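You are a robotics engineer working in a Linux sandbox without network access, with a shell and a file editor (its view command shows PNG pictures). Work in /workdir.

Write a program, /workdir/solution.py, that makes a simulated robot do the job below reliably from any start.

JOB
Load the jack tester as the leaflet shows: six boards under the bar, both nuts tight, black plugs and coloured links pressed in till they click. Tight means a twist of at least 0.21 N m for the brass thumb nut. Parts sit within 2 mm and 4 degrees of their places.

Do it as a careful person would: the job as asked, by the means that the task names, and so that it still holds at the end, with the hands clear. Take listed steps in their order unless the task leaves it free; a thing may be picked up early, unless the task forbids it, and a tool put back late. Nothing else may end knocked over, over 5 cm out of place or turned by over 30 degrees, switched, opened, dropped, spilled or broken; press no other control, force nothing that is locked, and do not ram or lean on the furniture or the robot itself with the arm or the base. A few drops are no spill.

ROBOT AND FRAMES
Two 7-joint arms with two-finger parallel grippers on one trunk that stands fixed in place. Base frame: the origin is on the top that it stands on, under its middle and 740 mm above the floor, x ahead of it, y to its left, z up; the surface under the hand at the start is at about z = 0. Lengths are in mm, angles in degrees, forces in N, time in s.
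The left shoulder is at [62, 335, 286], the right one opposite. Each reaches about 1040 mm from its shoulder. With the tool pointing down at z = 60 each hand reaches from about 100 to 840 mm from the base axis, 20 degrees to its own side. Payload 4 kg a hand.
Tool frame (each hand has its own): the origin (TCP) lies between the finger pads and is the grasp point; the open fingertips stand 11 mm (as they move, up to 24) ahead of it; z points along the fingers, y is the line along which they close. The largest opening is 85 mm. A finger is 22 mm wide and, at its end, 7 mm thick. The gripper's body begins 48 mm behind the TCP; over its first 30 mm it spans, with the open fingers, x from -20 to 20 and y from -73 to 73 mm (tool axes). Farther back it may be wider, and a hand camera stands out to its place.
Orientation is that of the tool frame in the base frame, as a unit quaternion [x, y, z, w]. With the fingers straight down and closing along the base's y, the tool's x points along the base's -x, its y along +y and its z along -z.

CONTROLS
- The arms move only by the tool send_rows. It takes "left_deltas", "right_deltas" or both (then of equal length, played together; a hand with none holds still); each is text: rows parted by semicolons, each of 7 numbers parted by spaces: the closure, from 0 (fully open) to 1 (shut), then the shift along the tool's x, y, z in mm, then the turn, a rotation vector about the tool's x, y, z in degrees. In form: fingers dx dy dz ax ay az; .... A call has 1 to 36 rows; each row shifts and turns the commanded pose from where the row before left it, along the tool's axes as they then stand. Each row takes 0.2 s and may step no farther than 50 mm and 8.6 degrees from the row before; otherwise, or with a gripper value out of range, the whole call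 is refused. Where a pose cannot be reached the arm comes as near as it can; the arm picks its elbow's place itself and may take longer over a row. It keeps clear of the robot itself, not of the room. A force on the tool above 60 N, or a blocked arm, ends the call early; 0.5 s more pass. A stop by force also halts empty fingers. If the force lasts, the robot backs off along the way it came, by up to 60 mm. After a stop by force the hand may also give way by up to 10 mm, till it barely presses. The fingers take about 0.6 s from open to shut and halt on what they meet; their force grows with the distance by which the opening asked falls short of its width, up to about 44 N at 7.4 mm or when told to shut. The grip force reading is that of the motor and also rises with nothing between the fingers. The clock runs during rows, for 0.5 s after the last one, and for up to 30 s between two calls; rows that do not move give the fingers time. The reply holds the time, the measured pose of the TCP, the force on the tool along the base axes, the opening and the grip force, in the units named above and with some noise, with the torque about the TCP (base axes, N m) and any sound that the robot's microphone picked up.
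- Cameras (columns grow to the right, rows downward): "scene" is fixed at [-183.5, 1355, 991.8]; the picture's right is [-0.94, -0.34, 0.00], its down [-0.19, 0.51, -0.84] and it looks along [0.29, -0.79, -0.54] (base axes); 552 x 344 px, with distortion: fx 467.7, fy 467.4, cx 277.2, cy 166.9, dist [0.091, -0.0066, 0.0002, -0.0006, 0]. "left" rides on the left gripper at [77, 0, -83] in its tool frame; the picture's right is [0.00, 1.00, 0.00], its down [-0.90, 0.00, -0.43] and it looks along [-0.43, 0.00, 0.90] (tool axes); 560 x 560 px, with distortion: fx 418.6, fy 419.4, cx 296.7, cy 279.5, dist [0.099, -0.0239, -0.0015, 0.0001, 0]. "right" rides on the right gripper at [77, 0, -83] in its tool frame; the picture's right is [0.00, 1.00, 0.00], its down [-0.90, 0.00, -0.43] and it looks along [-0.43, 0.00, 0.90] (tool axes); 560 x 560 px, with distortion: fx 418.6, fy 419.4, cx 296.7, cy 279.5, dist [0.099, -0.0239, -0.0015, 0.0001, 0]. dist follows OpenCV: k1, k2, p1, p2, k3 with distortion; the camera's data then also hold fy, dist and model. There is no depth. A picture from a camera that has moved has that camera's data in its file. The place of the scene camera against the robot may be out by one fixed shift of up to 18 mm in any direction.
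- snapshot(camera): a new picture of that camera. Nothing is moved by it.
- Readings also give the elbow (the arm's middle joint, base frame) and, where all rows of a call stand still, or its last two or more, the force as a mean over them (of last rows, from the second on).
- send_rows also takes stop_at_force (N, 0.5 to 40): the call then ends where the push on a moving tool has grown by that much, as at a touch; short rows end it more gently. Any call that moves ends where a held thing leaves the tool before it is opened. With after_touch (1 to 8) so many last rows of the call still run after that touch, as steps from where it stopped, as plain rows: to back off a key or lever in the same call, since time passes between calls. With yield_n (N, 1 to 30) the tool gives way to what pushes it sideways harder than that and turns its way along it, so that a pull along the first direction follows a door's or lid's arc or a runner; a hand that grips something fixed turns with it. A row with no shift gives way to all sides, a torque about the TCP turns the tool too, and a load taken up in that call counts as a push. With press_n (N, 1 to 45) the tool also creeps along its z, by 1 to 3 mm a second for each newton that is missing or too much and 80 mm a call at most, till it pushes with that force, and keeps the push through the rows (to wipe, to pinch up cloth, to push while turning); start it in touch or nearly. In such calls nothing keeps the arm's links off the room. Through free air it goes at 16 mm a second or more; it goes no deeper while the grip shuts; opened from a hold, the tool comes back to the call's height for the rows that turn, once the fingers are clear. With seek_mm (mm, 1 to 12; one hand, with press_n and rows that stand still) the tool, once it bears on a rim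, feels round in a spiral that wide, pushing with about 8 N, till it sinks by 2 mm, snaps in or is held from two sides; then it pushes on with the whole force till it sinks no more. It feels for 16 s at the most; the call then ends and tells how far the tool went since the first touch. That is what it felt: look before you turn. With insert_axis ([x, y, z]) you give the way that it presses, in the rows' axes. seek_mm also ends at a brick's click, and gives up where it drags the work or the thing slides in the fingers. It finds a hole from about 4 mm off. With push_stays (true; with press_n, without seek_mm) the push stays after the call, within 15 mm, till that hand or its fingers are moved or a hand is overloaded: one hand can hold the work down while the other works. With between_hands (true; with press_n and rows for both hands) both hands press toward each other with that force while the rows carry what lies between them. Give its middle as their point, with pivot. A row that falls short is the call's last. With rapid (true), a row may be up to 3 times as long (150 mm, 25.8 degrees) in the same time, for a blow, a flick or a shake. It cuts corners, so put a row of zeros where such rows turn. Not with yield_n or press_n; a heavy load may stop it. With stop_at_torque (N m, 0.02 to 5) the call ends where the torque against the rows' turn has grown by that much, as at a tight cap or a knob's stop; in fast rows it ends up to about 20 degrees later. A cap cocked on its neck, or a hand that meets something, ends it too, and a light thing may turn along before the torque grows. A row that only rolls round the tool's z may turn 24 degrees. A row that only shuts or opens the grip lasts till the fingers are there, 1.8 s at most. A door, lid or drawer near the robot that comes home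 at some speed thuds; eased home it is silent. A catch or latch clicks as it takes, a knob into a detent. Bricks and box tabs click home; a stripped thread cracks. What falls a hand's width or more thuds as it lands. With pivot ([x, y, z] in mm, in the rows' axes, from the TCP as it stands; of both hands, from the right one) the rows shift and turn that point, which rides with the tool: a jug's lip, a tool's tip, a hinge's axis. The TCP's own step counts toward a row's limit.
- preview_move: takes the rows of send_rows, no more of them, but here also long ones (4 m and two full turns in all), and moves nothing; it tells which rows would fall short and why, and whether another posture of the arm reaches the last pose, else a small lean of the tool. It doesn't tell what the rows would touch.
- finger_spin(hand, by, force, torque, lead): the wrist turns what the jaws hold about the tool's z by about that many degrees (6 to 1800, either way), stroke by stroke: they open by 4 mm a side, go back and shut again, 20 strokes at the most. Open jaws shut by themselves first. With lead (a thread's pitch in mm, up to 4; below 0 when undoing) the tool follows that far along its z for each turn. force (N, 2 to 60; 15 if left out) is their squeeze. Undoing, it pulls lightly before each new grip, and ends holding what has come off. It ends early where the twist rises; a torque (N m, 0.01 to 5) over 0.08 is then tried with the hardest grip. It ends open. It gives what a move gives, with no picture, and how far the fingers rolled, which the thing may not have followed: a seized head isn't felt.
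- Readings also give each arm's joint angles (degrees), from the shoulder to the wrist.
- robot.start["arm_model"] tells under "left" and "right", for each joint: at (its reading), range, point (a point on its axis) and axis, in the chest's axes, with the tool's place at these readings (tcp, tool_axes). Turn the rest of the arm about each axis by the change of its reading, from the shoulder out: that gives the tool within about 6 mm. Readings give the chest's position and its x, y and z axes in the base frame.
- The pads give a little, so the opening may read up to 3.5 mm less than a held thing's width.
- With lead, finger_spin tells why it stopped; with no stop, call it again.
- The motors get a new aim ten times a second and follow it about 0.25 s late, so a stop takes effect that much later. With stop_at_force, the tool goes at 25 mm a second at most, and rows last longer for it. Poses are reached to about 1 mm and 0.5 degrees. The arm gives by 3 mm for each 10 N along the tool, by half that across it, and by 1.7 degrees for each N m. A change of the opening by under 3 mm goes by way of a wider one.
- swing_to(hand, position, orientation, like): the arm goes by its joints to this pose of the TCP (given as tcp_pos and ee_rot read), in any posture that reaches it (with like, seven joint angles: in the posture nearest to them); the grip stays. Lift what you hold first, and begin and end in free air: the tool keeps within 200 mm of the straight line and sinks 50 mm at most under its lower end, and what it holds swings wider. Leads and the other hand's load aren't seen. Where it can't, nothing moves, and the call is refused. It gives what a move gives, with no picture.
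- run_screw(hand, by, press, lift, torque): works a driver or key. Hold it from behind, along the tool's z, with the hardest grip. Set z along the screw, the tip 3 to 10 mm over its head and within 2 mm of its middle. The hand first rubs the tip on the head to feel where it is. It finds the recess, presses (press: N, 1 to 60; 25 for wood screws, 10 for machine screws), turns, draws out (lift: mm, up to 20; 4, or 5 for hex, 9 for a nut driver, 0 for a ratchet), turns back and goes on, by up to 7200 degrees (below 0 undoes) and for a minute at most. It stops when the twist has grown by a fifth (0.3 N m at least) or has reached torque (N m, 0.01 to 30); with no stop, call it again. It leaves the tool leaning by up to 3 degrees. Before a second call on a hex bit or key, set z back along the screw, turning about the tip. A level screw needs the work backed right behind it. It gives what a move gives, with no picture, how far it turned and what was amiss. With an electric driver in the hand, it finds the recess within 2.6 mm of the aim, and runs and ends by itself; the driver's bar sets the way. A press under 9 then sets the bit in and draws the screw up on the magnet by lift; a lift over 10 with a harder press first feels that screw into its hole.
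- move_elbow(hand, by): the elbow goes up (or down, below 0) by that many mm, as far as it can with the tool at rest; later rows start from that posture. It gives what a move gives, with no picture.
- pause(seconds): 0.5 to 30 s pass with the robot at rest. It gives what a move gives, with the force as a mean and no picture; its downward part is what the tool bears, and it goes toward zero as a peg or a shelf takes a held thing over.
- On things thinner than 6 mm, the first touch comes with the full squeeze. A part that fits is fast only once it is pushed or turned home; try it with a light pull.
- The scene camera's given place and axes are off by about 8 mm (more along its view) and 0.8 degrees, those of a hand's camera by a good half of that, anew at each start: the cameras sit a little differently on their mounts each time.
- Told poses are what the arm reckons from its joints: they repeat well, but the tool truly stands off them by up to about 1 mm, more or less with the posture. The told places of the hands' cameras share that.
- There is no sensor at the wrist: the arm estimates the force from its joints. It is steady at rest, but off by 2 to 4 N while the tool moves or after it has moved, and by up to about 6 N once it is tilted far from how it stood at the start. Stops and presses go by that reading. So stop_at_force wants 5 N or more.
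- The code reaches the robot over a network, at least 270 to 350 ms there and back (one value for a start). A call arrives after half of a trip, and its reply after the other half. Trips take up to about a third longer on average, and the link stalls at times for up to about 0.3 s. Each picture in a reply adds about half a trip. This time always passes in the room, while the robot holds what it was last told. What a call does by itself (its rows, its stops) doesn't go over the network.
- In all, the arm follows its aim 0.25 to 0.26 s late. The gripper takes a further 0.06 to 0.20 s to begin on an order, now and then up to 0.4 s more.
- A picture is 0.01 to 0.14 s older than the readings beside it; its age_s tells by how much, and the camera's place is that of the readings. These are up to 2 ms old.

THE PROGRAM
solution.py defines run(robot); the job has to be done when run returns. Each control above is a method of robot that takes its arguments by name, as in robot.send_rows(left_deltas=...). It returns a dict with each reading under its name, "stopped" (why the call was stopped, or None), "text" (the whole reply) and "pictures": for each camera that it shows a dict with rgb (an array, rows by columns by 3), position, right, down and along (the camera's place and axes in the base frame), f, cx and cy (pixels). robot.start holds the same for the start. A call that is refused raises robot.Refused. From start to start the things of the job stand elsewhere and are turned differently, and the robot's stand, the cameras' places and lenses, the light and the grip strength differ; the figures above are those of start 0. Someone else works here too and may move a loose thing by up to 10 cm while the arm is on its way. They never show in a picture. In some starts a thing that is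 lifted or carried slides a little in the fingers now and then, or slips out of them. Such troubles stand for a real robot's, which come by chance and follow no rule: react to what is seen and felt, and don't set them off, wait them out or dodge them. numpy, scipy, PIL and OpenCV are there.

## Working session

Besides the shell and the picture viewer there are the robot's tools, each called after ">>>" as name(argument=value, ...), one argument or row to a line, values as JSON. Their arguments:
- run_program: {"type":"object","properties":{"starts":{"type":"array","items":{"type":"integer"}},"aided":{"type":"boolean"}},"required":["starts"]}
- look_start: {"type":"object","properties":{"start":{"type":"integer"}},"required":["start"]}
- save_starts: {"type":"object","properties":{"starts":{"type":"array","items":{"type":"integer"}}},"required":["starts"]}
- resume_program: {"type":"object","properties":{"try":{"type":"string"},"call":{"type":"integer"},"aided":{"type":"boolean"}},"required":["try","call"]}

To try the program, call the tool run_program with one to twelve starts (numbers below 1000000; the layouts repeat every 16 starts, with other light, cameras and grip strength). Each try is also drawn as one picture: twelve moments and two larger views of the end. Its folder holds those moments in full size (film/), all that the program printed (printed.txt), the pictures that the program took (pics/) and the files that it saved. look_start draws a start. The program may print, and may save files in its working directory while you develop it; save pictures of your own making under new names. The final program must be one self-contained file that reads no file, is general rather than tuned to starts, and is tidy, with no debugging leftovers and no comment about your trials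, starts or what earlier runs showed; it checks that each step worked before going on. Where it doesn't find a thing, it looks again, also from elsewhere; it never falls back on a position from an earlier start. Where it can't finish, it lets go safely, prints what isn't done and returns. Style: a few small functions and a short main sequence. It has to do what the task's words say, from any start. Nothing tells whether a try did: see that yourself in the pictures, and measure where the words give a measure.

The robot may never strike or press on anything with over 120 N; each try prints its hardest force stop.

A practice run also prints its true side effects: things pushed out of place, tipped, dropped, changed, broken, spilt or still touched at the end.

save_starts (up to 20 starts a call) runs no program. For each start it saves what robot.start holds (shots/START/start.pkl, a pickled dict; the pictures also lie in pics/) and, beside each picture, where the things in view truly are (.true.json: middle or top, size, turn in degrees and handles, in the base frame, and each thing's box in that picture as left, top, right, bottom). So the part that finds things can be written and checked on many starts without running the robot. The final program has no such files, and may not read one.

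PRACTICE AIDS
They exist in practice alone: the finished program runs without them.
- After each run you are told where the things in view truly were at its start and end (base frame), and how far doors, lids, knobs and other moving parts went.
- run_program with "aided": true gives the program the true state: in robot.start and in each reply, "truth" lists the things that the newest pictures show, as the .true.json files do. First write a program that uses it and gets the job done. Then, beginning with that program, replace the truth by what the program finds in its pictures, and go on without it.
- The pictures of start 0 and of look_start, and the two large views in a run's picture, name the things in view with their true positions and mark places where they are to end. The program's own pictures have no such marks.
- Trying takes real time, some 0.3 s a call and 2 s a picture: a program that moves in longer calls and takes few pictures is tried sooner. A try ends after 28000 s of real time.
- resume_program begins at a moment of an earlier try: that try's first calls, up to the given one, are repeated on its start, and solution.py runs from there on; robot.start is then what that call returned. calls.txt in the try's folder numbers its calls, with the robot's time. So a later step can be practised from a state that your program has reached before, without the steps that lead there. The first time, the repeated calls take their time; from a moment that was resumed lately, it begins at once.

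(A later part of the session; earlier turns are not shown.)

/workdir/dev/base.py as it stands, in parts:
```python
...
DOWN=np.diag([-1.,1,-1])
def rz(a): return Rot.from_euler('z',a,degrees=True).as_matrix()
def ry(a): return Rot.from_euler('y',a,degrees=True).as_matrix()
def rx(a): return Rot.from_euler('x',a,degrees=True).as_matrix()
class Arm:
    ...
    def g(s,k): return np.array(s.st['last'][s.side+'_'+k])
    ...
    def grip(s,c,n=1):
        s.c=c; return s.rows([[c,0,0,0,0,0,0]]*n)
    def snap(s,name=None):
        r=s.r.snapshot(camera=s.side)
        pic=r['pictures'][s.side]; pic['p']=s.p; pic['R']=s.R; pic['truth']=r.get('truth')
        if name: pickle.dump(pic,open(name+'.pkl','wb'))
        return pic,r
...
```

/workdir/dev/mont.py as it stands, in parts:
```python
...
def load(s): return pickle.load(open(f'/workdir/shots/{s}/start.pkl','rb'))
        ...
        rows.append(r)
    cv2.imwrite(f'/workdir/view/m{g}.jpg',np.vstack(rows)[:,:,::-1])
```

```bash
cd /workdir; ls runs runs/002_start0 runs/002_start0/pics; cut -c1-600 runs/002_start0/printed.txt | head -50; head -5 runs/002_start0/calls.txt | cut -c1-300
cat > dev/mo.py <<'E'
import sys,pickle,cv2,numpy as np
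# mo.py out cols [r] files...
out=sys.argv[1]; cols=int(sys.argv[2]); fs=sys.argv[3:]
rot=False; sc=1
while fs[0] in ('r',) or fs[0].startswith('s='):
    if fs[0]=='r': rot=True
    else: sc=float(fs[0][2:])
    fs=fs[1:]
ims=[]
for f in fs:
    im=pickle.load(open(f,'rb'))['rgb'][:,:,::-1] if f.endswith('.pkl') else cv2.imread(f)
    if rot: im=im[::-1,::-1]
    im=cv2.resize(im,None,fx=sc,fy=sc,interpolation=cv2.INTER_AREA if sc<1 else cv2.INTER_CUBIC).copy()
    cv2.putText(im,f.split('/')[-1][:-4],(5,18),0,0.6,(0,255,255),1,cv2.LINE_AA); ims.append(im)
while len(ims)%cols: ims.append(ims[0]*0)
cv2.imwrite('/workdir/view/'+out+'.jpg',np.vstack([np.hstack(ims[i:i+cols]) for i in range(0,len(ims),cols)]),[1,93])
E
cd runs/002_start0; python3 ../../dev/mo.py a 3 r a0.pkl b?.pkl;  python3 ../../dev/mo.py b 3 r l?.pkl r[0-3].pkl
```

```text
runs:
002_start0

runs/002_start0:
a0.pkl
b0.pkl
b1.pkl
b2.pkl
b3.pkl
b4.pkl
b5.pkl
b6.pkl
b7.pkl
calls.txt
film
film.png
l0.pkl
l1.pkl
l2.pkl
l3.pkl
l4.pkl
pics
printed.txt
r0.pkl
r1.pkl
r2.pkl
r3.pkl
r4.pkl
solution.py

runs/002_start0/pics:
000_left.json
000_left.png
000_right.json
000_right.png
000_scene.json
000_scene.png
002_left.json
002_left.png
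004_left.json
004_left.png
007_left.json
007_left.png
009_left.json
009_left.png
011_left.json
011_left.png
014_left.json
014_left.png
016_left.json
016_left.png
019_left.json
019_left.png
021_left.json
021_left.png
025_left.json
025_left.png
027_left.json
027_left.png
029_left.json
029_left.png
032_left.json
032_left.png
034_left.json
034_left.png
038_right.json
038_right.png
040_right.json
040_right.png
043_right.json
043_right.png
045_right.json
045_right.png
047_right.json
047_right.png
/workdir/runs/002_start0 ['.link', 'solution.py', 'printed.txt', 'pics']
time: 1.5
left_tcp_pos: [334.1, -0.6, 316.7]
left_ee_rot: [0.001, 0.976, 0.003, -0.22]
left_force: [-1.0, 1.5, 0.7]
left_torque: [-0.29, -0.02, 0.05]
left_finger_gap: 85.1
left_grasp_force: 0.0
left_joint angles: [26.6, 32.8, -23.3, 67.9, -6.1, 98.9, 131.7]
left_elbow: [265.0, 234.1, 641.1]
right_tcp_pos: [459.9, -289.7, 334.5]
right_ee_rot: [0.0, 1.0, 0.0, 0.001]
right_force: [-1.0, 0.4, 0.0]
right_torque: [-0.03, -0.07, 0.02]
right_finger_gap: 85.1
right_grasp_force: 0.1
right_joint angles: [-42.8, 33.1, -82.7, 85.5, 32.9, 89.7, 141.4]
right_elbow: [217.0, -490.9, 642.0]
left joints allow a turn about the tool's z of: [90.0, -340.0]
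chest position: [-0.1, 0.1, 286.0]
chest axes: [[1.0, 0.0, 0.0], [0.0, 1.0, 0.0], [0.0, 0.0, 1.0]] dict_keys(['stopped', 'text', 'time', 'left_tcp_pos', 'left_ee_rot', 'left_force', 'left_torque', 'left_finger_gap', 'left_grasp_force', 'left_joint angles', 'left_elbow', 'right_tcp_pos', 'right_ee_rot', 'right_force', 'right_torque', 'right_finger_gap', 'right_grasp_force', 'right_joint angles', 'right_elbow', "left joints allow a turn about the tool's z of", 'chest position', 'chest axes', 'truth', 'pictures']) [] 0.8414402008056641
taken dict_keys(['stopped', 'text', 'taken', 'truth', 'pictures']) 1.1428501605987549
[{'name': 'jack board', 'centre': [370.0, 186.0, 15.0], 'size': [30.0, 44.0, 19.0], 'yaw': -15.0, 'tilt': 0, 'foot_top_z': [6.0, 25.0]}, {'name': 'jack board', 'centre': [272.0, 264.0, 15.0], 'size': [30.0, 44.0, 19.0], 'yaw': -79.0, 'tilt': 0, 'foot_top_z': [6.0, 25.0]}, {'name': 'jack board', 'centre': [217.0, 321.0, 14.0], 'size': [30.0, 44.0, 19.0], 'yaw': -106.0, 'tilt': 13, 'foot_top_z': [-1.0, 28.0]}, {'name': 'jack board', 'centre': [171.0, -56.0, 9.0], 'size': [30.0, 44.0, 19.0], 'yaw': -70.0, 'tilt': 0, 'foot_top_z': [0.0, 19.0]}, {'name': 'jack board', 'centre': [409.0, 327.0, 13.0]
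0 None 4.0 [332.8  79.4 106.6] [ 17.7  40.9 -21.1  97.6  -1.9  64.4 144.4]
1 None 6.7 [265.6  79.9 106.8] [ 84.3  19.4  21.2 136.6  33.3  19.6  84.2]
2 None 9.4 [294.5 264.2  59.5] [  1.7  28.2 -14.1 132.8   7.9  29.9 158.1]
3 None 11.6 [284.6 264.1  60.8] [  3.7  23.  -17.1 144.8  33.1  13.9 128.6]
4 None 13.3 [284.1 264.4  60.5] [ -4.9  24.7 -27.5 144.9  46.4  16.1 115.9]
5 None 16.4 [424.2 -55.1  76.2] [ 24.2  52.6 -38.   80.8  29.   60.8 113.1]
6 None 18.4 [ 380.7 -139.    85.7] [ 56.4  45.1 -18.5  92.   52.1  48.   73.8]
7 None 20.9 [467.   49.2  97.7] [ 13.9  41.7 -35.2  97.1  34.7  48.4 115.7]
0 None [544.4 109.5 170. ]
1 None [545.3  -8.8 171.7]
2 None [ 542.4 -119.9  169.4]
3 None [ 594.1 -101.   280.7]
4 None [594.5  59.6 279.3]
0 None 38.6 [ 333.5 -279.9  302.3] [-39.8  37.1 -79.7  93.   19.7 100.  136. ]
1 None 41.5 [ 491.5 -278.6   72.3] [-25.9  60.9 -61.   88.7  44.9  76.4 136.3]
2 None 44.3 [ 444.5 -280.8   73.1] [-27.4  40.2 -53.9 139.1 109.4  38.9  63.4]
3 None 47.4 [ 390.8 -279.2   87. ] [-37.1  57.2 -85.5 144.9  96.8  68.2  67.4]
4 None 48.8 [ 390.5 -277.6   88.6] [-37.3  57.1 -85.8 145.   96.7  67.9  68.3]
1 1.5 s send_rows
2 1.8 s snapshot
3 4.0 s send_rows
4 4.2 s snapshot
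5 6.7 s send_rows
```

View /workdir/view/a.jpg

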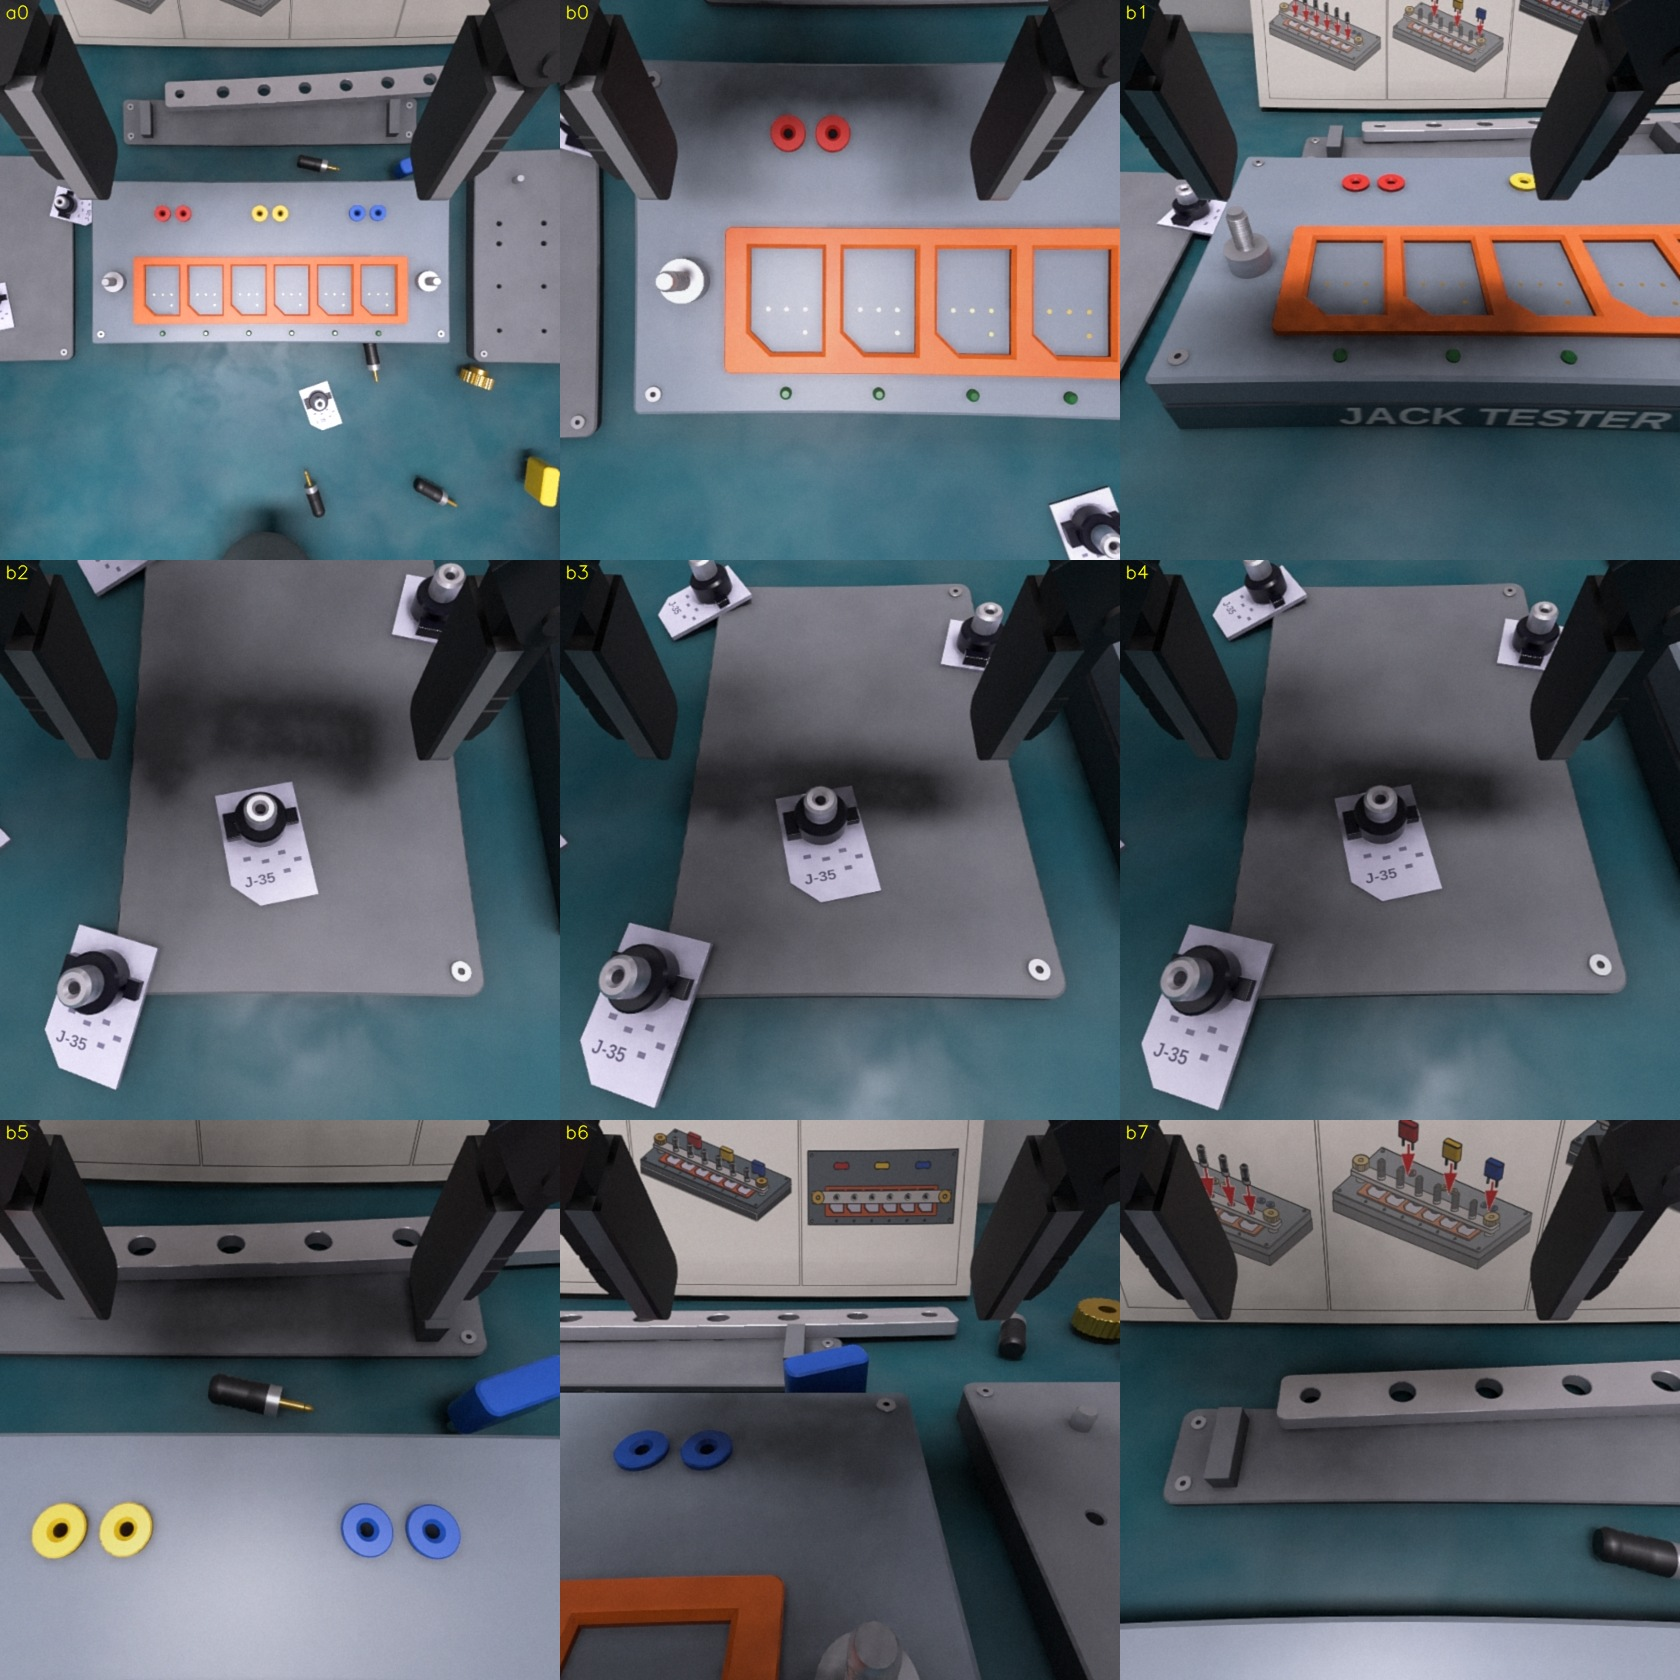

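View /workdir/view/b.jpg

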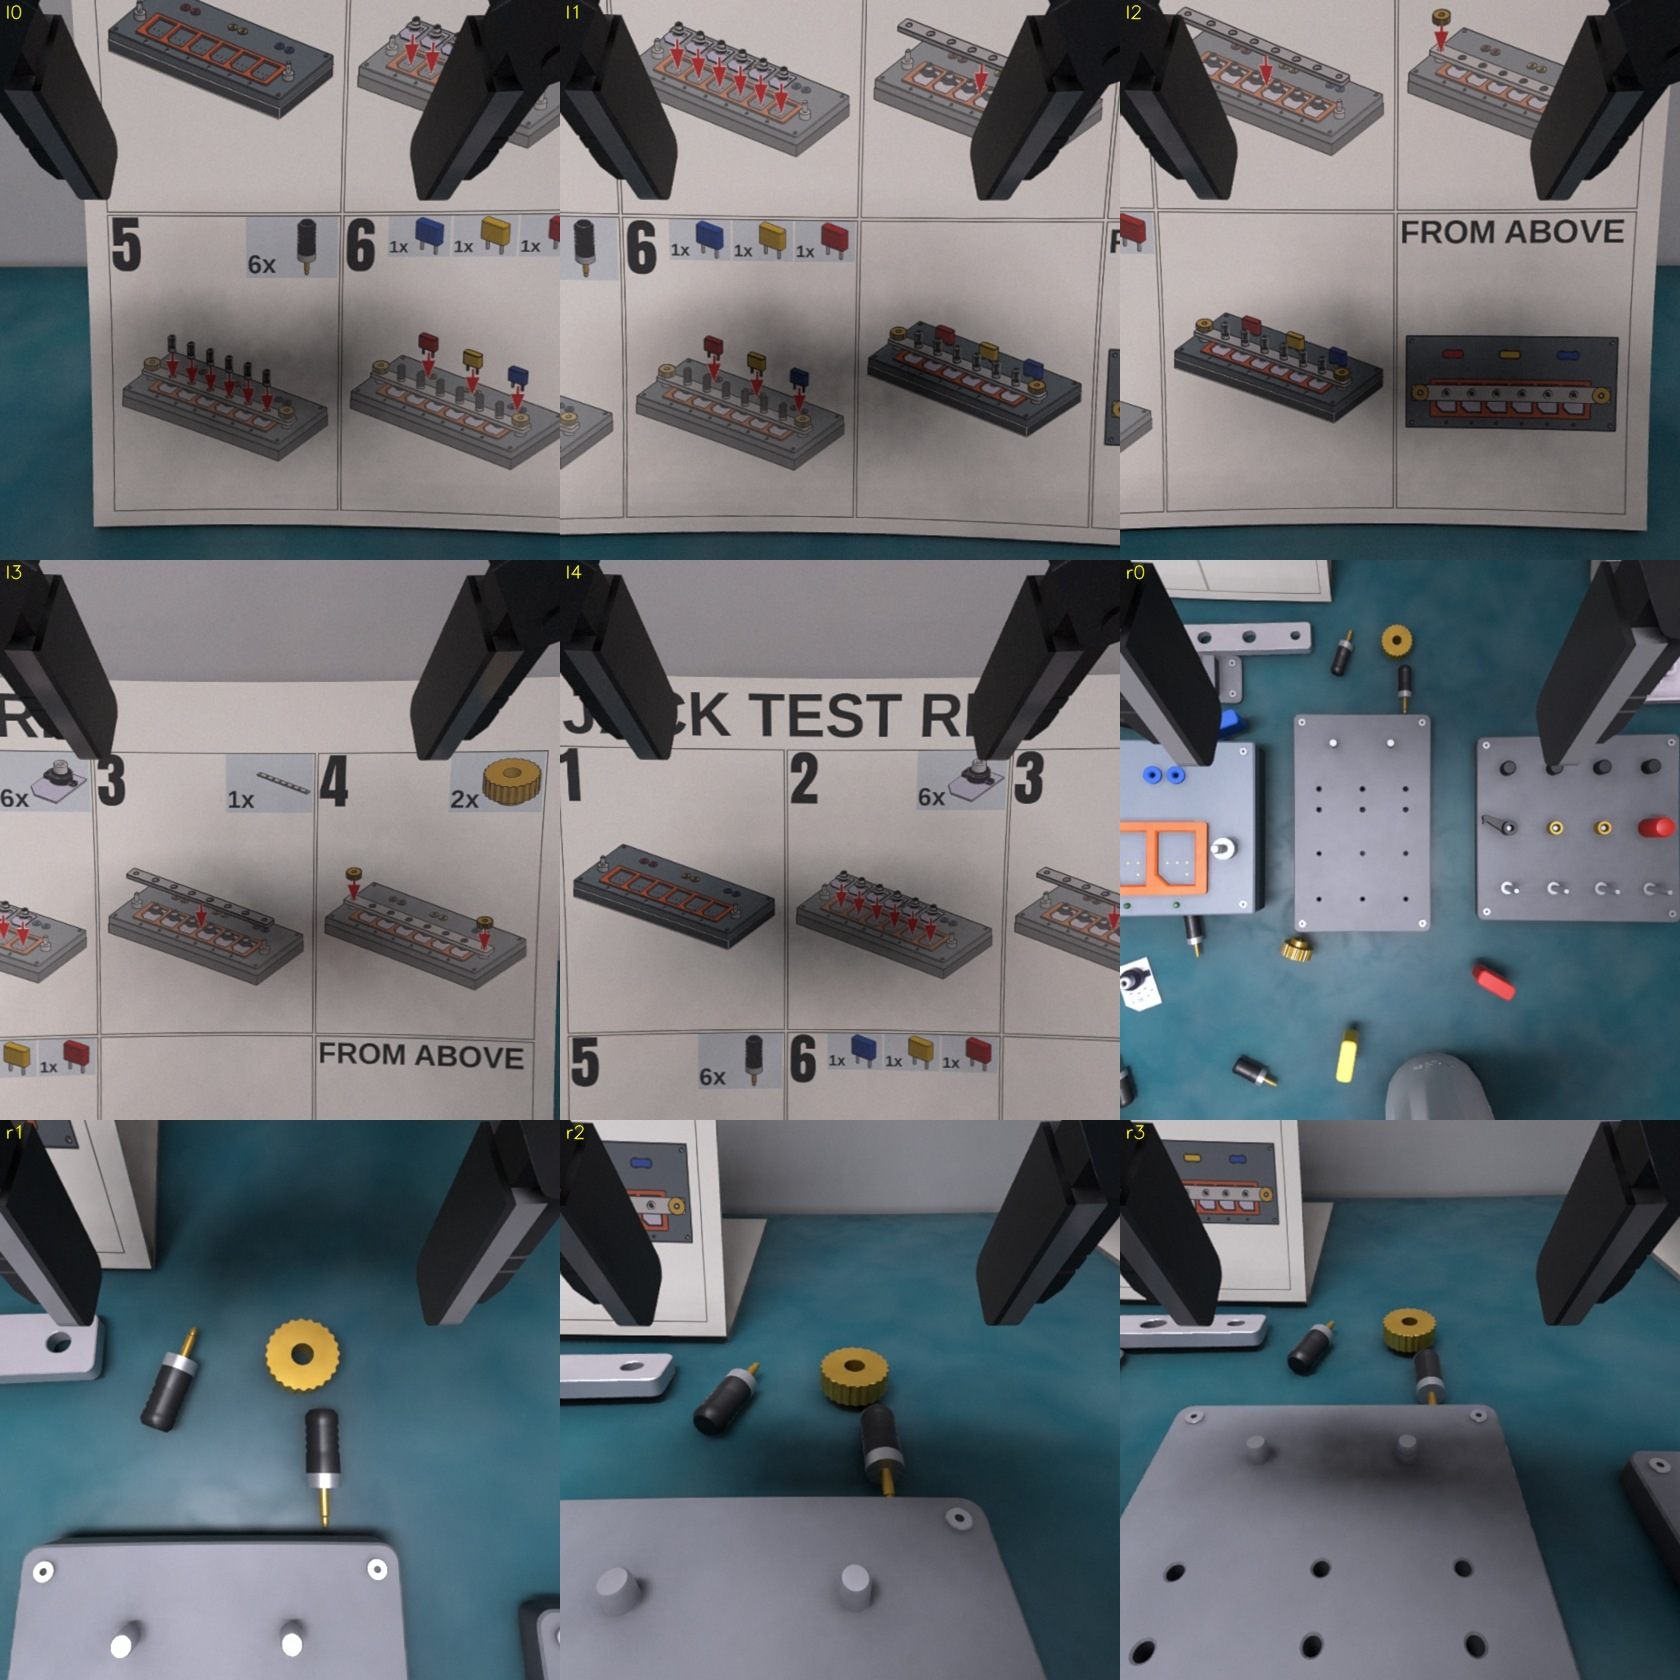

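```bash
cd /workdir
cat > dev/kin.py <<'E'
import numpy as np
from scipy.spatial.transform import Rotation as Rot
def turn(axis,deg):
    return Rot.from_rotvec(np.radians(np.asarray(deg,float))[...,None]*np.asarray(axis,float)).as_matrix()
def Rz(t):
    c,s=np.cos(t),np.sin(t); o=np.zeros(np.shape(t)+(3,3)); o[...,0,0]=c;o[...,0,1]=-s;o[...,1,0]=s;o[...,1,1]=c;o[...,2,2]=1; return o
def Ry(t):
    c,s=np.cos(t),np.sin(t); o=np.zeros(np.shape(t)+(3,3)); o[...,0,0]=c;o[...,0,2]=s;o[...,2,0]=-s;o[...,2,2]=c;o[...,1,1]=1; return o
def zero(m,chest):
    P=np.array(m['point']+[m['tcp']])+chest; A=np.array(m['axis']); T=np.array(m['tool_axes']).T
    for i in range(7):
        R=turn(A[i]/np.linalg.norm(A[i]),-m['at'][i]); P[i+1:]=(P[i+1:]-P[i])@R.T+P[i]; A[i+1:]=A[i+1:]@R.T; T=R@T
    return P,A,T
if __name__=='__main__':
    import pickle
    np.set_printoptions(precision=2,suppress=True,linewidth=200)
    for s in (0,5,14):
        d=pickle.load(open(f'/workdir/shots/{s}/start.pkl','rb'))
        for side in ('left','right'):
            P,A,T=zero(d['arm_model'][side],np.array(d['chest position']))
            print(s,side); print(P.T); print(A.sum(1),T.ravel())
E
python3 dev/kin.py
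python3 - <<'E'
import pickle,numpy as np
from scipy.spatial.transform import Rotation as Rot
np.set_printoptions(precision=3,suppress=True,linewidth=200)
for s in range(0,16,2):
    d=pickle.load(open(f'/workdir/shots/{s}/start.pkl','rb'))
    for side in ('left','right'):
        p=d['pictures'][side]; R=Rot.from_quat(d[side+'_ee_rot']).as_matrix()
        print(s,side,R.T@(p['position']-d[side+'_tcp_pos']),R.T@p['along'],p['f'],p['fy'],p['cx'],p['cy'],p['dist'],p['rgb'].shape,p['model'])
E
```

```text
0 left
[[  59.9    59.95   59.88   59.94   59.92   59.95   59.88   59.92]
 [ 330.1   335.45  341.84  335.48  329.11  328.93  328.72  328.65]
 [ 157.7   286.    496.37  706.77  915.15 1021.02 1188.52 1330.52]]
[-1.  1.  1.  1.  1.  1.  1.] [-1. -0.  0.  0. -1.  0.  0.  0.  1.]
0 right
[[  59.9    59.84   59.86   59.91   59.94   59.97   60.     60.02]
 [-329.9  -335.28 -341.64 -335.27 -328.87 -328.71 -328.52 -328.45]
 [ 157.7   286.    496.46  706.86  915.22 1021.21 1188.71 1330.71]]
[ 1.  1. -1.  1. -1.  1. -1.] [-1. -0.  0.  0. -1.  0.  0.  0.  1.]
5 left
[[  60.2    60.17   60.15   60.16   60.2    60.28   60.31   60.35]
 [ 330.    335.38  341.71  335.41  328.96  328.83  328.68  328.68]
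 [ 157.4   285.7   496.13  706.55  914.98 1020.89 1188.29 1330.39]]
[-1.  1.  1.  1.  1.  1.  1.] [-1. -0.  0.  0. -1. -0.  0. -0.  1.]
5 right
[[  60.2    60.19   60.17   60.14   60.13   60.16   60.18   60.18]
 [-330.   -335.41 -341.76 -335.37 -328.99 -328.81 -328.66 -328.68]
 [ 157.4   285.7   496.1   706.52  914.94 1020.96 1188.36 1330.46]]
[ 1.  1. -1.  1. -1.  1. -1.] [-1. -0. -0.  0. -1. -0. -0. -0.  1.]
14 left
[[  60.1    60.13   60.11   60.13   60.18   60.15   60.05   60.05]
 [ 330.    335.41  341.76  335.38  329.03  328.85  328.64  328.63]
 [ 157.5   285.8   496.21  706.6   914.96 1020.88 1188.28 1330.38]]
[-1.  1.  1.  1.  1.  1.  1.] [-1.  0. -0. -0. -1. -0. -0. -0.  1.]
14 right
[[  60.1    60.07   60.14   60.12   60.17   60.22   60.27   60.21]
 [-330.   -335.36 -341.77 -335.38 -328.98 -328.9  -328.72 -328.72]
 [ 157.5   285.8   496.28  706.67  915.1  1021.04 1188.44 1330.54]]
[ 1.  1. -1.  1. -1.  1. -1.] [-1.  0.  0. -0. -1. -0.  0. -0.  1.]
0 left [ 76.3     0.253 -82.5  ] [-0.43  -0.002  0.903] 418.6 419.4 296.7 279.5 [ 0.099 -0.024 -0.002  0.     0.   ] (560, 560, 3) radial
0 right [ 77.733   0.567 -83.655] [-0.429 -0.001  0.903] 418.6 419.4 296.7 279.5 [ 0.099 -0.024 -0.002  0.     0.   ] (560, 560, 3) radial
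2 left [ 76.736  -0.546 -82.554] [-0.428 -0.001  0.904] 418.6 419.4 296.7 279.5 [ 0.099 -0.024 -0.002  0.     0.   ] (560, 560, 3) radial
2 right [ 76.399   0.453 -83.5  ] [-0.429 -0.     0.903] 418.6 419.4 296.7 279.5 [ 0.099 -0.024 -0.002  0.     0.   ] (560, 560, 3) radial
4 left [ 77.    0.2 -82.8] [-0.43  -0.002  0.903] 418.6 419.4 296.7 279.5 [ 0.099 -0.024 -0.002  0.     0.   ] (560, 560, 3) radial
4 right [ 77.401  -0.345 -83.4  ] [-0.43  -0.001  0.903] 418.6 419.4 296.7 279.5 [ 0.099 -0.024 -0.002  0.     0.   ] (560, 560, 3) radial
6 left [ 77.234  -0.39  -82.455] [-0.429 -0.002  0.903] 418.6 419.4 296.7 279.5 [ 0.099 -0.024 -0.002  0.     0.   ] (560, 560, 3) radial
6 right [ 76.1  -0.1 -83.5] [-0.429 -0.002  0.903] 418.6 419.4 296.7 279.5 [ 0.099 -0.024 -0.002  0.     0.   ] (560, 560, 3) radial
8 left [ 76.735   0.335 -82.654] [-0.43  -0.     0.903] 418.6 419.4 296.7 279.5 [ 0.099 -0.024 -0.002  0.     0.   ] (560, 560, 3) radial
8 right [ 77.3  -0.8 -83. ] [-0.431 -0.001  0.902] 418.6 419.4 296.7 279.5 [ 0.099 -0.024 -0.002  0.     0.   ] (560, 560, 3) radial
10 left [ 78.3   0.3 -81.5] [-0.429  0.     0.903] 418.6 419.4 296.7 279.5 [ 0.099 -0.024 -0.002  0.     0.   ] (560, 560, 3) radial
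10 right [ 77.5     0.022 -83.5  ] [-0.429 -0.001  0.903] 418.6 419.4 296.7 279.5 [ 0.099 -0.024 -0.002  0.     0.   ] (560, 560, 3) radial
12 left [ 76.134   0.152 -82.752] [-0.429  0.001  0.903] 418.6 419.4 296.7 279.5 [ 0.099 -0.024 -0.002  0.     0.   ] (560, 560, 3) radial
12 right [ 77.4   0.2 -83.4] [-0.43   0.002  0.902] 418.6 419.4 296.7 279.5 [ 0.099 -0.024 -0.002  0.     0.   ] (560, 560, 3) radial
14 left [ 76.734   0.854 -82.454] [-0.43  -0.002  0.903] 418.6 419.4 296.7 279.5 [ 0.099 -0.024 -0.002  0.     0.   ] (560, 560, 3) radial
14 right [ 77.7  -0.4 -83.6] [-0.431 -0.001  0.902] 418.6 419.4 296.7 279.5 [ 0.099 -0.024 -0.002  0.     0.   ] (560, 560, 3) radial
```

```bash
cd /workdir; python3 - <<'E'
import pickle,numpy as np,glob
np.set_printoptions(precision=3,suppress=True,linewidth=200)
for f in sorted(glob.glob('runs/002_start0/*.pkl')):
    p=pickle.load(open(f,'rb')); R=p['R']
    print(f[-6:],R.T@(p['position']-p['p']),R.T@p['along'],R.T@p['right'],p['age_s'])
E
grep -n "swing\|rows" runs/002_start0/calls.txt | head -3; ls -la runs/002_start0/film | head -5
```

```text
a0.pkl [ 76.523   1.17  -82.326] [-0.429 -0.002  0.903] [-0.002  1.     0.001] 0.104
b0.pkl [ 76.381   0.539 -82.544] [-0.432  0.001  0.902] [-0.001  1.    -0.001] 0.077
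b1.pkl [ 76.313   0.407 -82.097] [-0.43  -0.     0.903] [-0.004  1.    -0.002] 0.074
b2.pkl [ 75.548   0.122 -82.697] [-0.431  0.003  0.902] [-0.002  1.    -0.004] 0.103
b3.pkl [ 76.225   0.224 -82.365] [-0.43   0.001  0.903] [ 0.001  1.    -0.001] 0.087
b4.pkl [ 76.389   0.43  -82.531] [-0.43  -0.     0.903] [-0.001  1.    -0.   ] 0.083
b5.pkl [ 76.707   1.262 -82.185] [-0.433 -0.003  0.902] [-0.002  1.     0.002] 0.089
b6.pkl [ 77.397   0.028 -82.508] [-0.43  -0.002  0.903] [-0.002  1.     0.002] 0.099
b7.pkl [ 75.51    0.394 -82.443] [-0.431  0.003  0.902] [ 0.002  1.    -0.003] 0.092
l0.pkl [ 76.601   0.853 -82.63 ] [-0.431 -0.     0.902] [-0.  1. -0.] 0.085
l1.pkl [ 77.178   0.227 -81.917] [-0.431 -0.001  0.903] [-0.001  1.     0.001] 0.075
l2.pkl [ 76.469   1.139 -82.077] [-0.43  -0.004  0.903] [-0.002  1.     0.004] 0.098
l3.pkl [ 76.719   0.029 -82.116] [-0.428 -0.001  0.904] [-0.     1.     0.001] 0.075
l4.pkl [ 76.643   0.068 -82.517] [-0.429  0.001  0.903] [ 0.     1.    -0.001] 0.105
r0.pkl [ 77.513   0.212 -83.047] [-0.429  0.002  0.903] [-0.     1.    -0.002] 0.08
r1.pkl [ 78.327  -0.308 -83.154] [-0.433  0.     0.901] [-0.001  1.    -0.001] 0.103
r2.pkl [ 77.623   0.957 -83.722] [-0.429 -0.004  0.903] [-0.002  1.     0.003] 0.096
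r3.pkl [ 77.319   0.197 -83.848] [-0.43  -0.001  0.903] [-0.     1.     0.001] 0.083
r4.pkl [ 77.409   0.427 -83.607] [-0.428 -0.002  0.904] [-0.001  1.     0.002] 0.093
1:1 1.5 s send_rows
3:3 4.0 s send_rows
5:5 6.7 s send_rows
total 2828
drwxr-xr-x 2 agent agent   4096 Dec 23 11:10 .
drwxr-xr-x 4 agent agent   4096 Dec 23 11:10 ..
-rw-r--r-- 1 agent agent 255485 Jan  1  1970 00_0s.png
-rw-r--r-- 1 agent agent 237013 Jan  1  1970 01_7s.png
```

View /workdir/runs/002_start0/film.png

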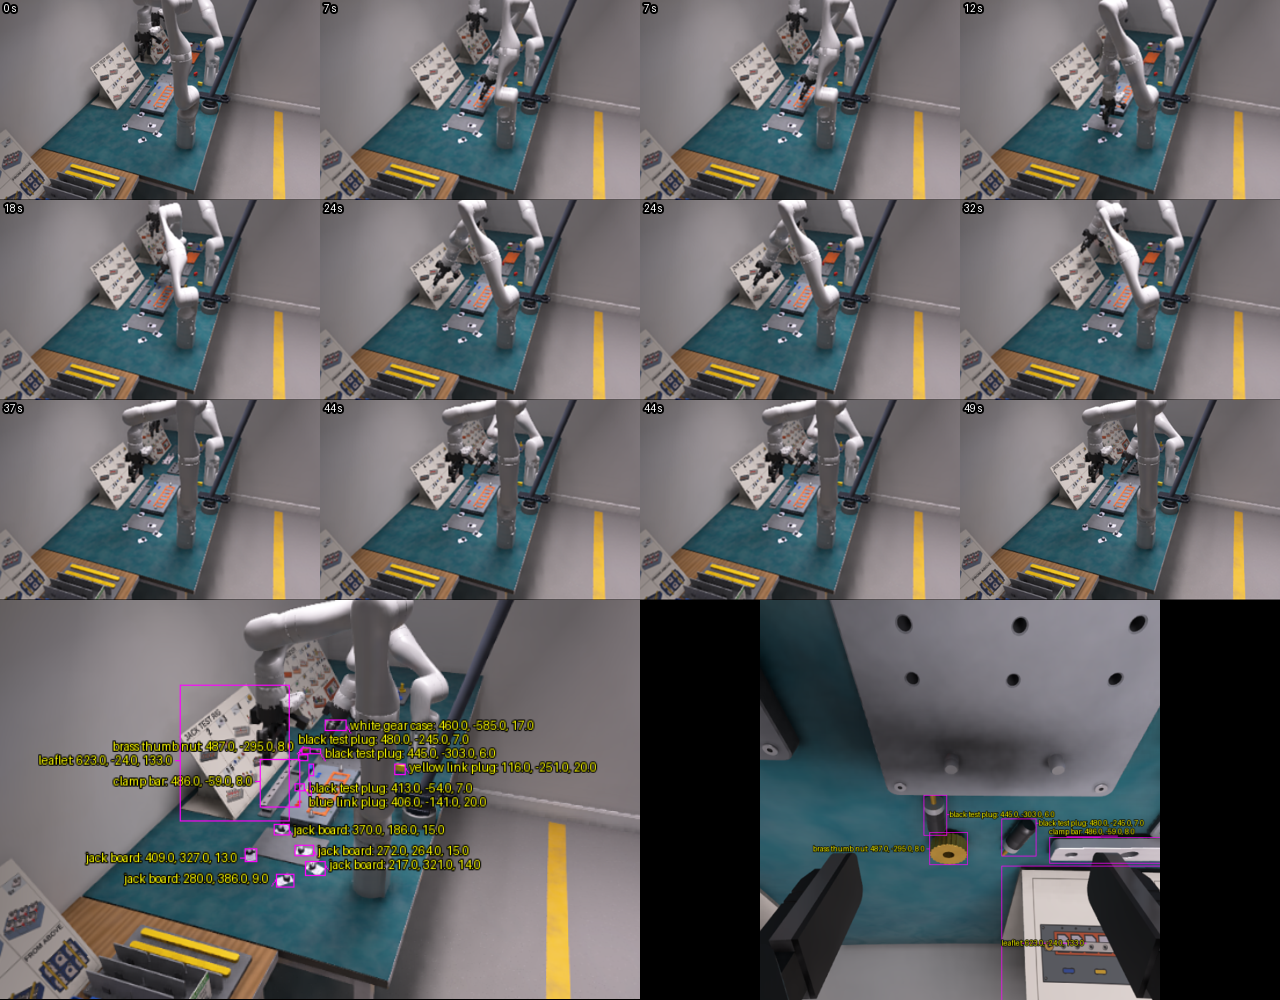

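```bash
cd /workdir; cat >> dev/kin.py <<'E'

class Chain:
    def __init__(s,m,chest):
        P,A,T=zero(m,np.array(chest))
        s.sign=np.sign(A.sum(1)); s.lim=np.array(m['range'])
        s.S=np.array([P[0,0],P[0,1],P[1,2]])
        s.o1=P[2,1]-P[0,1]; s.o2=P[5,1]-P[2,1]
        s.a=P[3,2]-P[1,2]; s.b=P[5,2]-P[3,2]; s.c=P[7,2]-P[5,2]; s.T=np.round(T)
    def fk(s,q):
        t=np.radians(np.asarray(q,float)*s.sign); t=np.moveaxis(t,-1,0)
        R2=Rz(t[0])@Ry(t[1]); E=s.S+R2@[0,s.o1,s.a]
        R4=R2@Rz(t[2])@Ry(t[3]); W=E+R4@[0,s.o2,s.b]
        R=R4@Rz(t[4])@Ry(t[5])@Rz(t[6])@s.T
        return W+R[...,2]*s.c,R,E,W
    def ik(s,p,R,t3,flip):
        w=p-R[...,2]*s.c-s.S; t3=np.radians(t3)
        c3,s3=np.cos(t3),np.sin(t3)
        k=(w*w).sum(-1)-s.a**2-s.b**2-s.o1**2-s.o2**2-2*s.o1*s.o2*c3
        A,B=2*s.a*s.b,2*s.o1*s.b*s3
        with np.errstate(invalid='ignore'):
            t4=np.arctan2(B,A)+np.arccos(k/np.hypot(A,B))
            vx=s.b*np.sin(t4)*c3-s.o2*s3; vy=s.o1+s.o2*c3+s.b*np.sin(t4)*s3; vz=s.a+s.b*np.cos(t4)
            ux=np.sqrt(w[...,0]**2+w[...,1]**2-vy**2)
        t2=np.arctan2(ux,w[...,2])-np.arctan2(vx,vz); t1=np.arctan2(w[...,1],w[...,0])-np.arctan2(vy,ux)
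        t3=t3+0*t4
        M=np.swapaxes(Rz(t1)@Ry(t2)@Rz(t3)@Ry(t4),-1,-2)@R@s.T.T
        t6=flip*np.arccos(np.clip(M[...,2,2],-1,1))
        t5=np.arctan2(flip*M[...,1,2],flip*M[...,0,2]); t7=np.arctan2(flip*M[...,2,1],-flip*M[...,2,0])
        q=np.degrees(np.stack(np.broadcast_arrays(t1,t2,t3,t4,t5,t6,t7),-1))*s.sign
        return (q+180)%360-180
    def margin(s,q): return np.nan_to_num(np.minimum(q-s.lim[:,0],s.lim[:,1]-q).min(-1),nan=-99)
    def best(s,p,R,q0):
        t3=np.repeat(np.arange(-60,61,15.),2); fl=np.tile([1,-1],len(t3)//2)
        q=s.ik(np.asarray(p,float),R,t3,fl); m=s.margin(q)
        c=np.where(m>2,np.abs(t3)+0.1*np.abs(q-q0).sum(-1)+3*np.maximum(0,15-m),1e9)
        return None if c.min()>=1e9 else q[c.argmin()]
E
cat >> dev/base.py <<'E'
from kin import Chain
def swing(A,p,R):
    ch=Chain(A.st['model'][A.side],[0,0,285.8])
    q=ch.best(p,R,A.g('joint angles'))
    if q is None: print('no ik',p); return None
    try: r=A.r.swing_to(hand=A.side,position=[float(v) for v in p],orientation=Rot.from_matrix(R).as_quat().tolist(),like=q.tolist())
    except A.r.Refused as e: print('refused',e); return None
    A.st['last']=r; A.q=q
    return r
def lookpose(target,dist,yaw=0,pitch=0,roll=0):
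    R=rz(yaw)@rx(roll)@DOWN@ry(25.5-pitch)
    cam=np.array(target,float)-R@np.array([-0.4305,0,0.9026])*dist
    return cam-R@np.array([77,0,-83.]),R
def arms(robot):
    st={'last':robot.start,'model':robot.start.get('arm_model') or pickle.load(open('/workdir/shots/0/start.pkl','rb'))['arm_model']}
    return Arm(robot,'left',st),Arm(robot,'right',st)
E
cat > solution.py <<'E'
import sys,os,time
sys.path.insert(0,'/workdir/dev')
from base import *
np.set_printoptions(precision=2,suppress=True,linewidth=200)
def run(robot):
    L,R=arms(robot)
    for A,sg in ((L,1),(R,-1)):
        k=0
        for tg,d,yaw,pitch,roll in [([310,0,30],300,0,0,0),([310,0,30],300,-60*sg,10,0),([310,0,30],300,-120*sg,10,0),([310,0,30],300,180,25,0),([310,0,30],300,90*sg,25,0),([310,0,30],300,0,25,0),([310,80,30],170,0,25,0),([310,-80,30],170,0,25,0),([310,-80,30],170,180,25,0),([310,80,30],170,180,25,0),([310,80*sg,30],200,-90*sg,55,0),([310,-80*sg,30],200,90*sg,40,0),([310,-80*sg,30],220,0,55,0),([310,-60*sg,30],220,0,10,25*sg)]:
            p,Q=lookpose(tg,d,yaw,pitch,roll); t=time.time(); t0=A.st['last']['time']; q0=A.g('joint angles')
            r=swing(A,p,Q)
            if r is None: continue
            print(k,'dt',round(r['time']-t0,1),round(time.time()-t,1),'dq',np.abs(A.q-q0).max().round(),r['stopped'],'err',A.p-p,'q',A.g('joint angles'),'dq',A.g('joint angles')-A.q)
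            if k==0: print(r['text'][-400:])
            if k<4:
                pic,_=A.snap(); print('   a',Q.T@(pic['position']-p))
            A.st['last']=robot.pause(seconds=0.5)
            pic,_=A.snap(); pic['cmd']=(p,Q); pic['q']=A.g('joint angles'); pickle.dump(pic,open('%s%02d.pkl'%(A.side[0],k),'wb'))
            print('   b',Q.T@(pic['position']-p),Q.T@(pic['position']-A.p),A.p-p,A.g('force'))
            k+=1
        swing(A,*lookpose([310,0,30],150,0,25))
        for c in (0,0.25,0.5,0.65,0.8,0.9,1):
            A.grip(c,2); print(c,A.g('finger_gap'),A.g('grasp_force'),A.p); pic,_=A.snap(); pic['gap']=A.g('finger_gap'); pickle.dump(pic,open('g%s%03d.pkl'%(A.side[0],c*100),'wb'))
        A.grip(0,1)
        swing(A,[300,500*sg,300],DOWN)
E
```

```text
(no output)
```

>>> run_program(
  starts=[1],
  aided=true,
)

```text
start 1: the program ran to its end; ended at 275 s after 126 calls; force stops 0; side effects: none; picture: runs/003_start1/film.png
truly, at the start (base frame, mm): jack board middle [473.0, 268.0, 9.0], turned -154.0 degrees; jack board middle [258.0, 270.0, 15.0], turned 169.0 degrees; jack board middle [431.0, 386.0, 9.0], turned 109.0 degrees; jack board middle [172.0, 105.0, 9.0], turned 166.0 degrees; jack board middle [71.0, 153.0, 9.0], turned -20.0 degrees; jack board middle [479.0, 200.0, 9.0], turned 3.0 degrees; clamp bar middle [455.0, -5.0, 21.0], turned -90.0 degrees; brass thumb nut middle [168.0, -131.0, 8.0], turned 55.0 degrees; brass thumb nut middle [183.0, -330.0, 8.0], turned 147.0 degrees; black test plug middle [494.0, -79.0, 8.0], turned -93.0 degrees; black test plug middle [152.0, -6.0, 7.0], turned -111.0 degrees; black test plug middle [210.0, -192.0, 7.0], turned -105.0 degrees; black test plug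 middle [449.0, -277.0, 6.0], turned 1.0 degrees; black test plug middle [480.0, -239.0, 7.0], turned -73.0 degrees; black test plug middle [439.0, -192.0, 7.0], turned -122.0 degrees; red link plug middle [100.0, -253.0, 20.0], turned -134.0 degrees
truly, at the end (base frame, mm): jack board middle [473.0, 268.0, 9.0], turned -154.0 degrees; jack board middle [258.0, 270.0, 15.0], turned 169.0 degrees; jack board middle [431.0, 386.0, 9.0], turned 109.0 degrees; jack board middle [172.0, 105.0, 9.0], turned 166.0 degrees; jack board middle [71.0, 153.0, 9.0], turned -20.0 degrees; jack board middle [479.0, 200.0, 9.0], turned 3.0 degrees; clamp bar middle [455.0, -5.0, 21.0], turned -90.0 degrees; brass thumb nut middle [168.0, -131.0, 8.0], turned 55.0 degrees; brass thumb nut middle [183.0, -330.0, 8.0], turned 147.0 degrees; black test plug middle [152.0, -6.0, 7.0], turned -111.0 degrees; black test plug middle [210.0, -192.0, 7.0], turned -105.0 degrees; black test plug middle [449.0, -277.0, 6.0], turned 1.0 degrees; black test plug middle [480.0, -239.0, 7.0], turned -73.0 degrees; black test plug middle [439.0, -192.0, 7.0], turned -122.0 degrees; red link plug middle [100.0, -253.0, 20.0], turned -134.0 degrees; yellow link plug middle [234.0, -345.0, 20.0], turned 73.0 degrees
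.6 2.9 dq 82.0 None err [-0.2  -0.81 -0.33] q [54.4 24.2 -2.8 92.8  1.1 62.6 32.4] dq [-1.97  0.   -2.8   0.16  1.41 -0.15 -1.37]
   b [ 75.62   1.5  -83.72] [ 76.44   1.6  -84.04] [-0.1  -0.81 -0.33] [0.8 1.  1.7]
5 dt 6.0 3.5 dq 90.0 None err [-0.29  0.   -0.13] q [ 56.3  16.3  -2.3 104.8   0.   59.1 121.2] dq [-2.05  0.07 -2.3  -0.01  0.5  -0.12 -0.71]
   b [ 75.82  -0.4  -83.81] [ 75.54  -0.4  -83.94] [-0.29  0.   -0.13] [ 1.1 -0.3  0.4]
6 dt 2.5 1.6 dq 21.0 None err [ 0.07  0.6  -0.11] q [ 56.1  37.1  -2.9  95.3   2.1  48.  120. ] dq [-1.68  0.25 -2.9  -0.41  2.67  0.29 -2.61]
   b [ 75.86   0.3  -83.64] [ 75.83   0.   -83.34] [-0.03  0.3   0.29] [1.  2.4 1.9]
7 dt 2.6 1.6 dq 24.0 None err [-0.13  0.    0.19] q [ 43.9  25.    0.1 119.9  -1.   35.4 137.3] dq [-0.12 -0.01  0.1  -0.   -0.4  -0.05  0.84]
   b [ 75.76  -0.6  -83.74] [ 75.53  -0.3  -83.64] [-0.23 -0.3   0.09] [0.9 1.6 1. ]
8 dt 10.8 6.8 dq 183.0 None err [-0.17  0.3  -0.21] q [ 46.1  24.2   0.7 121.6   0.1  34.  -45.6] dq [ 0.45  0.1   0.7  -0.1  -0.54  0.15  0.59]
   b [ 78.06   0.1  -83.32] [ 78.13   0.4  -83.52] [-0.07  0.3  -0.21] [0.1 0.4 1.2]
9 dt 2.6 1.8 dq 24.0 None err [-0.17  0.9  -0.41] q [ 60.   36.3   1.1  97.   -0.3  46.7 -58.8] dq [ 0.77  0.2   1.1  -0.26 -0.89  0.32  0.84]
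   b [ 78.16  -0.1  -83.52] [ 78.13   0.5  -83.52] [ 0.03  0.6  -0.01] [0.7 1.5 1.2]
10 dt 5.0 3.6 dq 67.0 None err [0.3  0.14 0.2 ] q [  9.8  21.4   0.9 140.2 -67.9  32.1 -35.9] dq [ 0.58  0.06  0.9   0.14 -0.56  0.32  0.82]
   b [ 76.84  -1.6  -83.23] [ 77.18  -1.3  -83.31] [0.3  0.34 0.1 ] [1.6 1.9 0.2]
11 dt 5.3 4.2 dq 74.0 None err [ 0.   -0.33 -0.54] q [63.2 46.4 -1.7 73.2  7.6 73.8 22.6] dq [-1.05  0.14 -1.7  -0.07  1.09  0.11 -0.6 ]
   b [ 75.98   1.4  -83.14] [ 76.28   1.3  -83.66] [ 0.1  -0.43 -0.44] [ 1.1 -0.9  1. ]
12 dt 3.5 2.4 dq 38.0 None err [-0.48 -0.2   0.33] q [ 85.2  31.9  -1.8 111.5  46.1  44.8  57.8] dq [-1.12 -0.01 -1.8   0.21  1.37  0.51 -1.08]
   b [ 75.84  -1.1  -83.39] [ 75.77  -0.7  -82.97] [-0.28 -0.4   0.33] [ 0.7 -0.3  0.9]
13 dt 4.6 3.2 dq 64.0 None err [ 0.18 -0.37 -0.42] q [ 58.4  59.5   0.4  47.8  -1.1 101.8 118.5] dq [ 0.01 -0.04  0.4   0.02 -0.27 -0.02  0.31]
   b [ 75.54  -0.87 -83.72] [ 75.61  -0.78 -83.65] [ 0.08 -0.07  0.08] [-0.1  0.3  0.1]
0 85.2 0.0 [323.   -0.3  82.3]
0.25 64.4 0.0 [323.   -0.2  82.4]
0.5 42.0 0.0 [323.   -0.3  82.4]
0.65 30.0 0.0 [323.   -0.2  82.4]
0.8 17.2 0.1 [323.   -0.3  82.4]
0.9 8.4 0.1 [323.   -0.3  82.4]
1 0.0 34.6 [323.   -0.3  82.4]
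```

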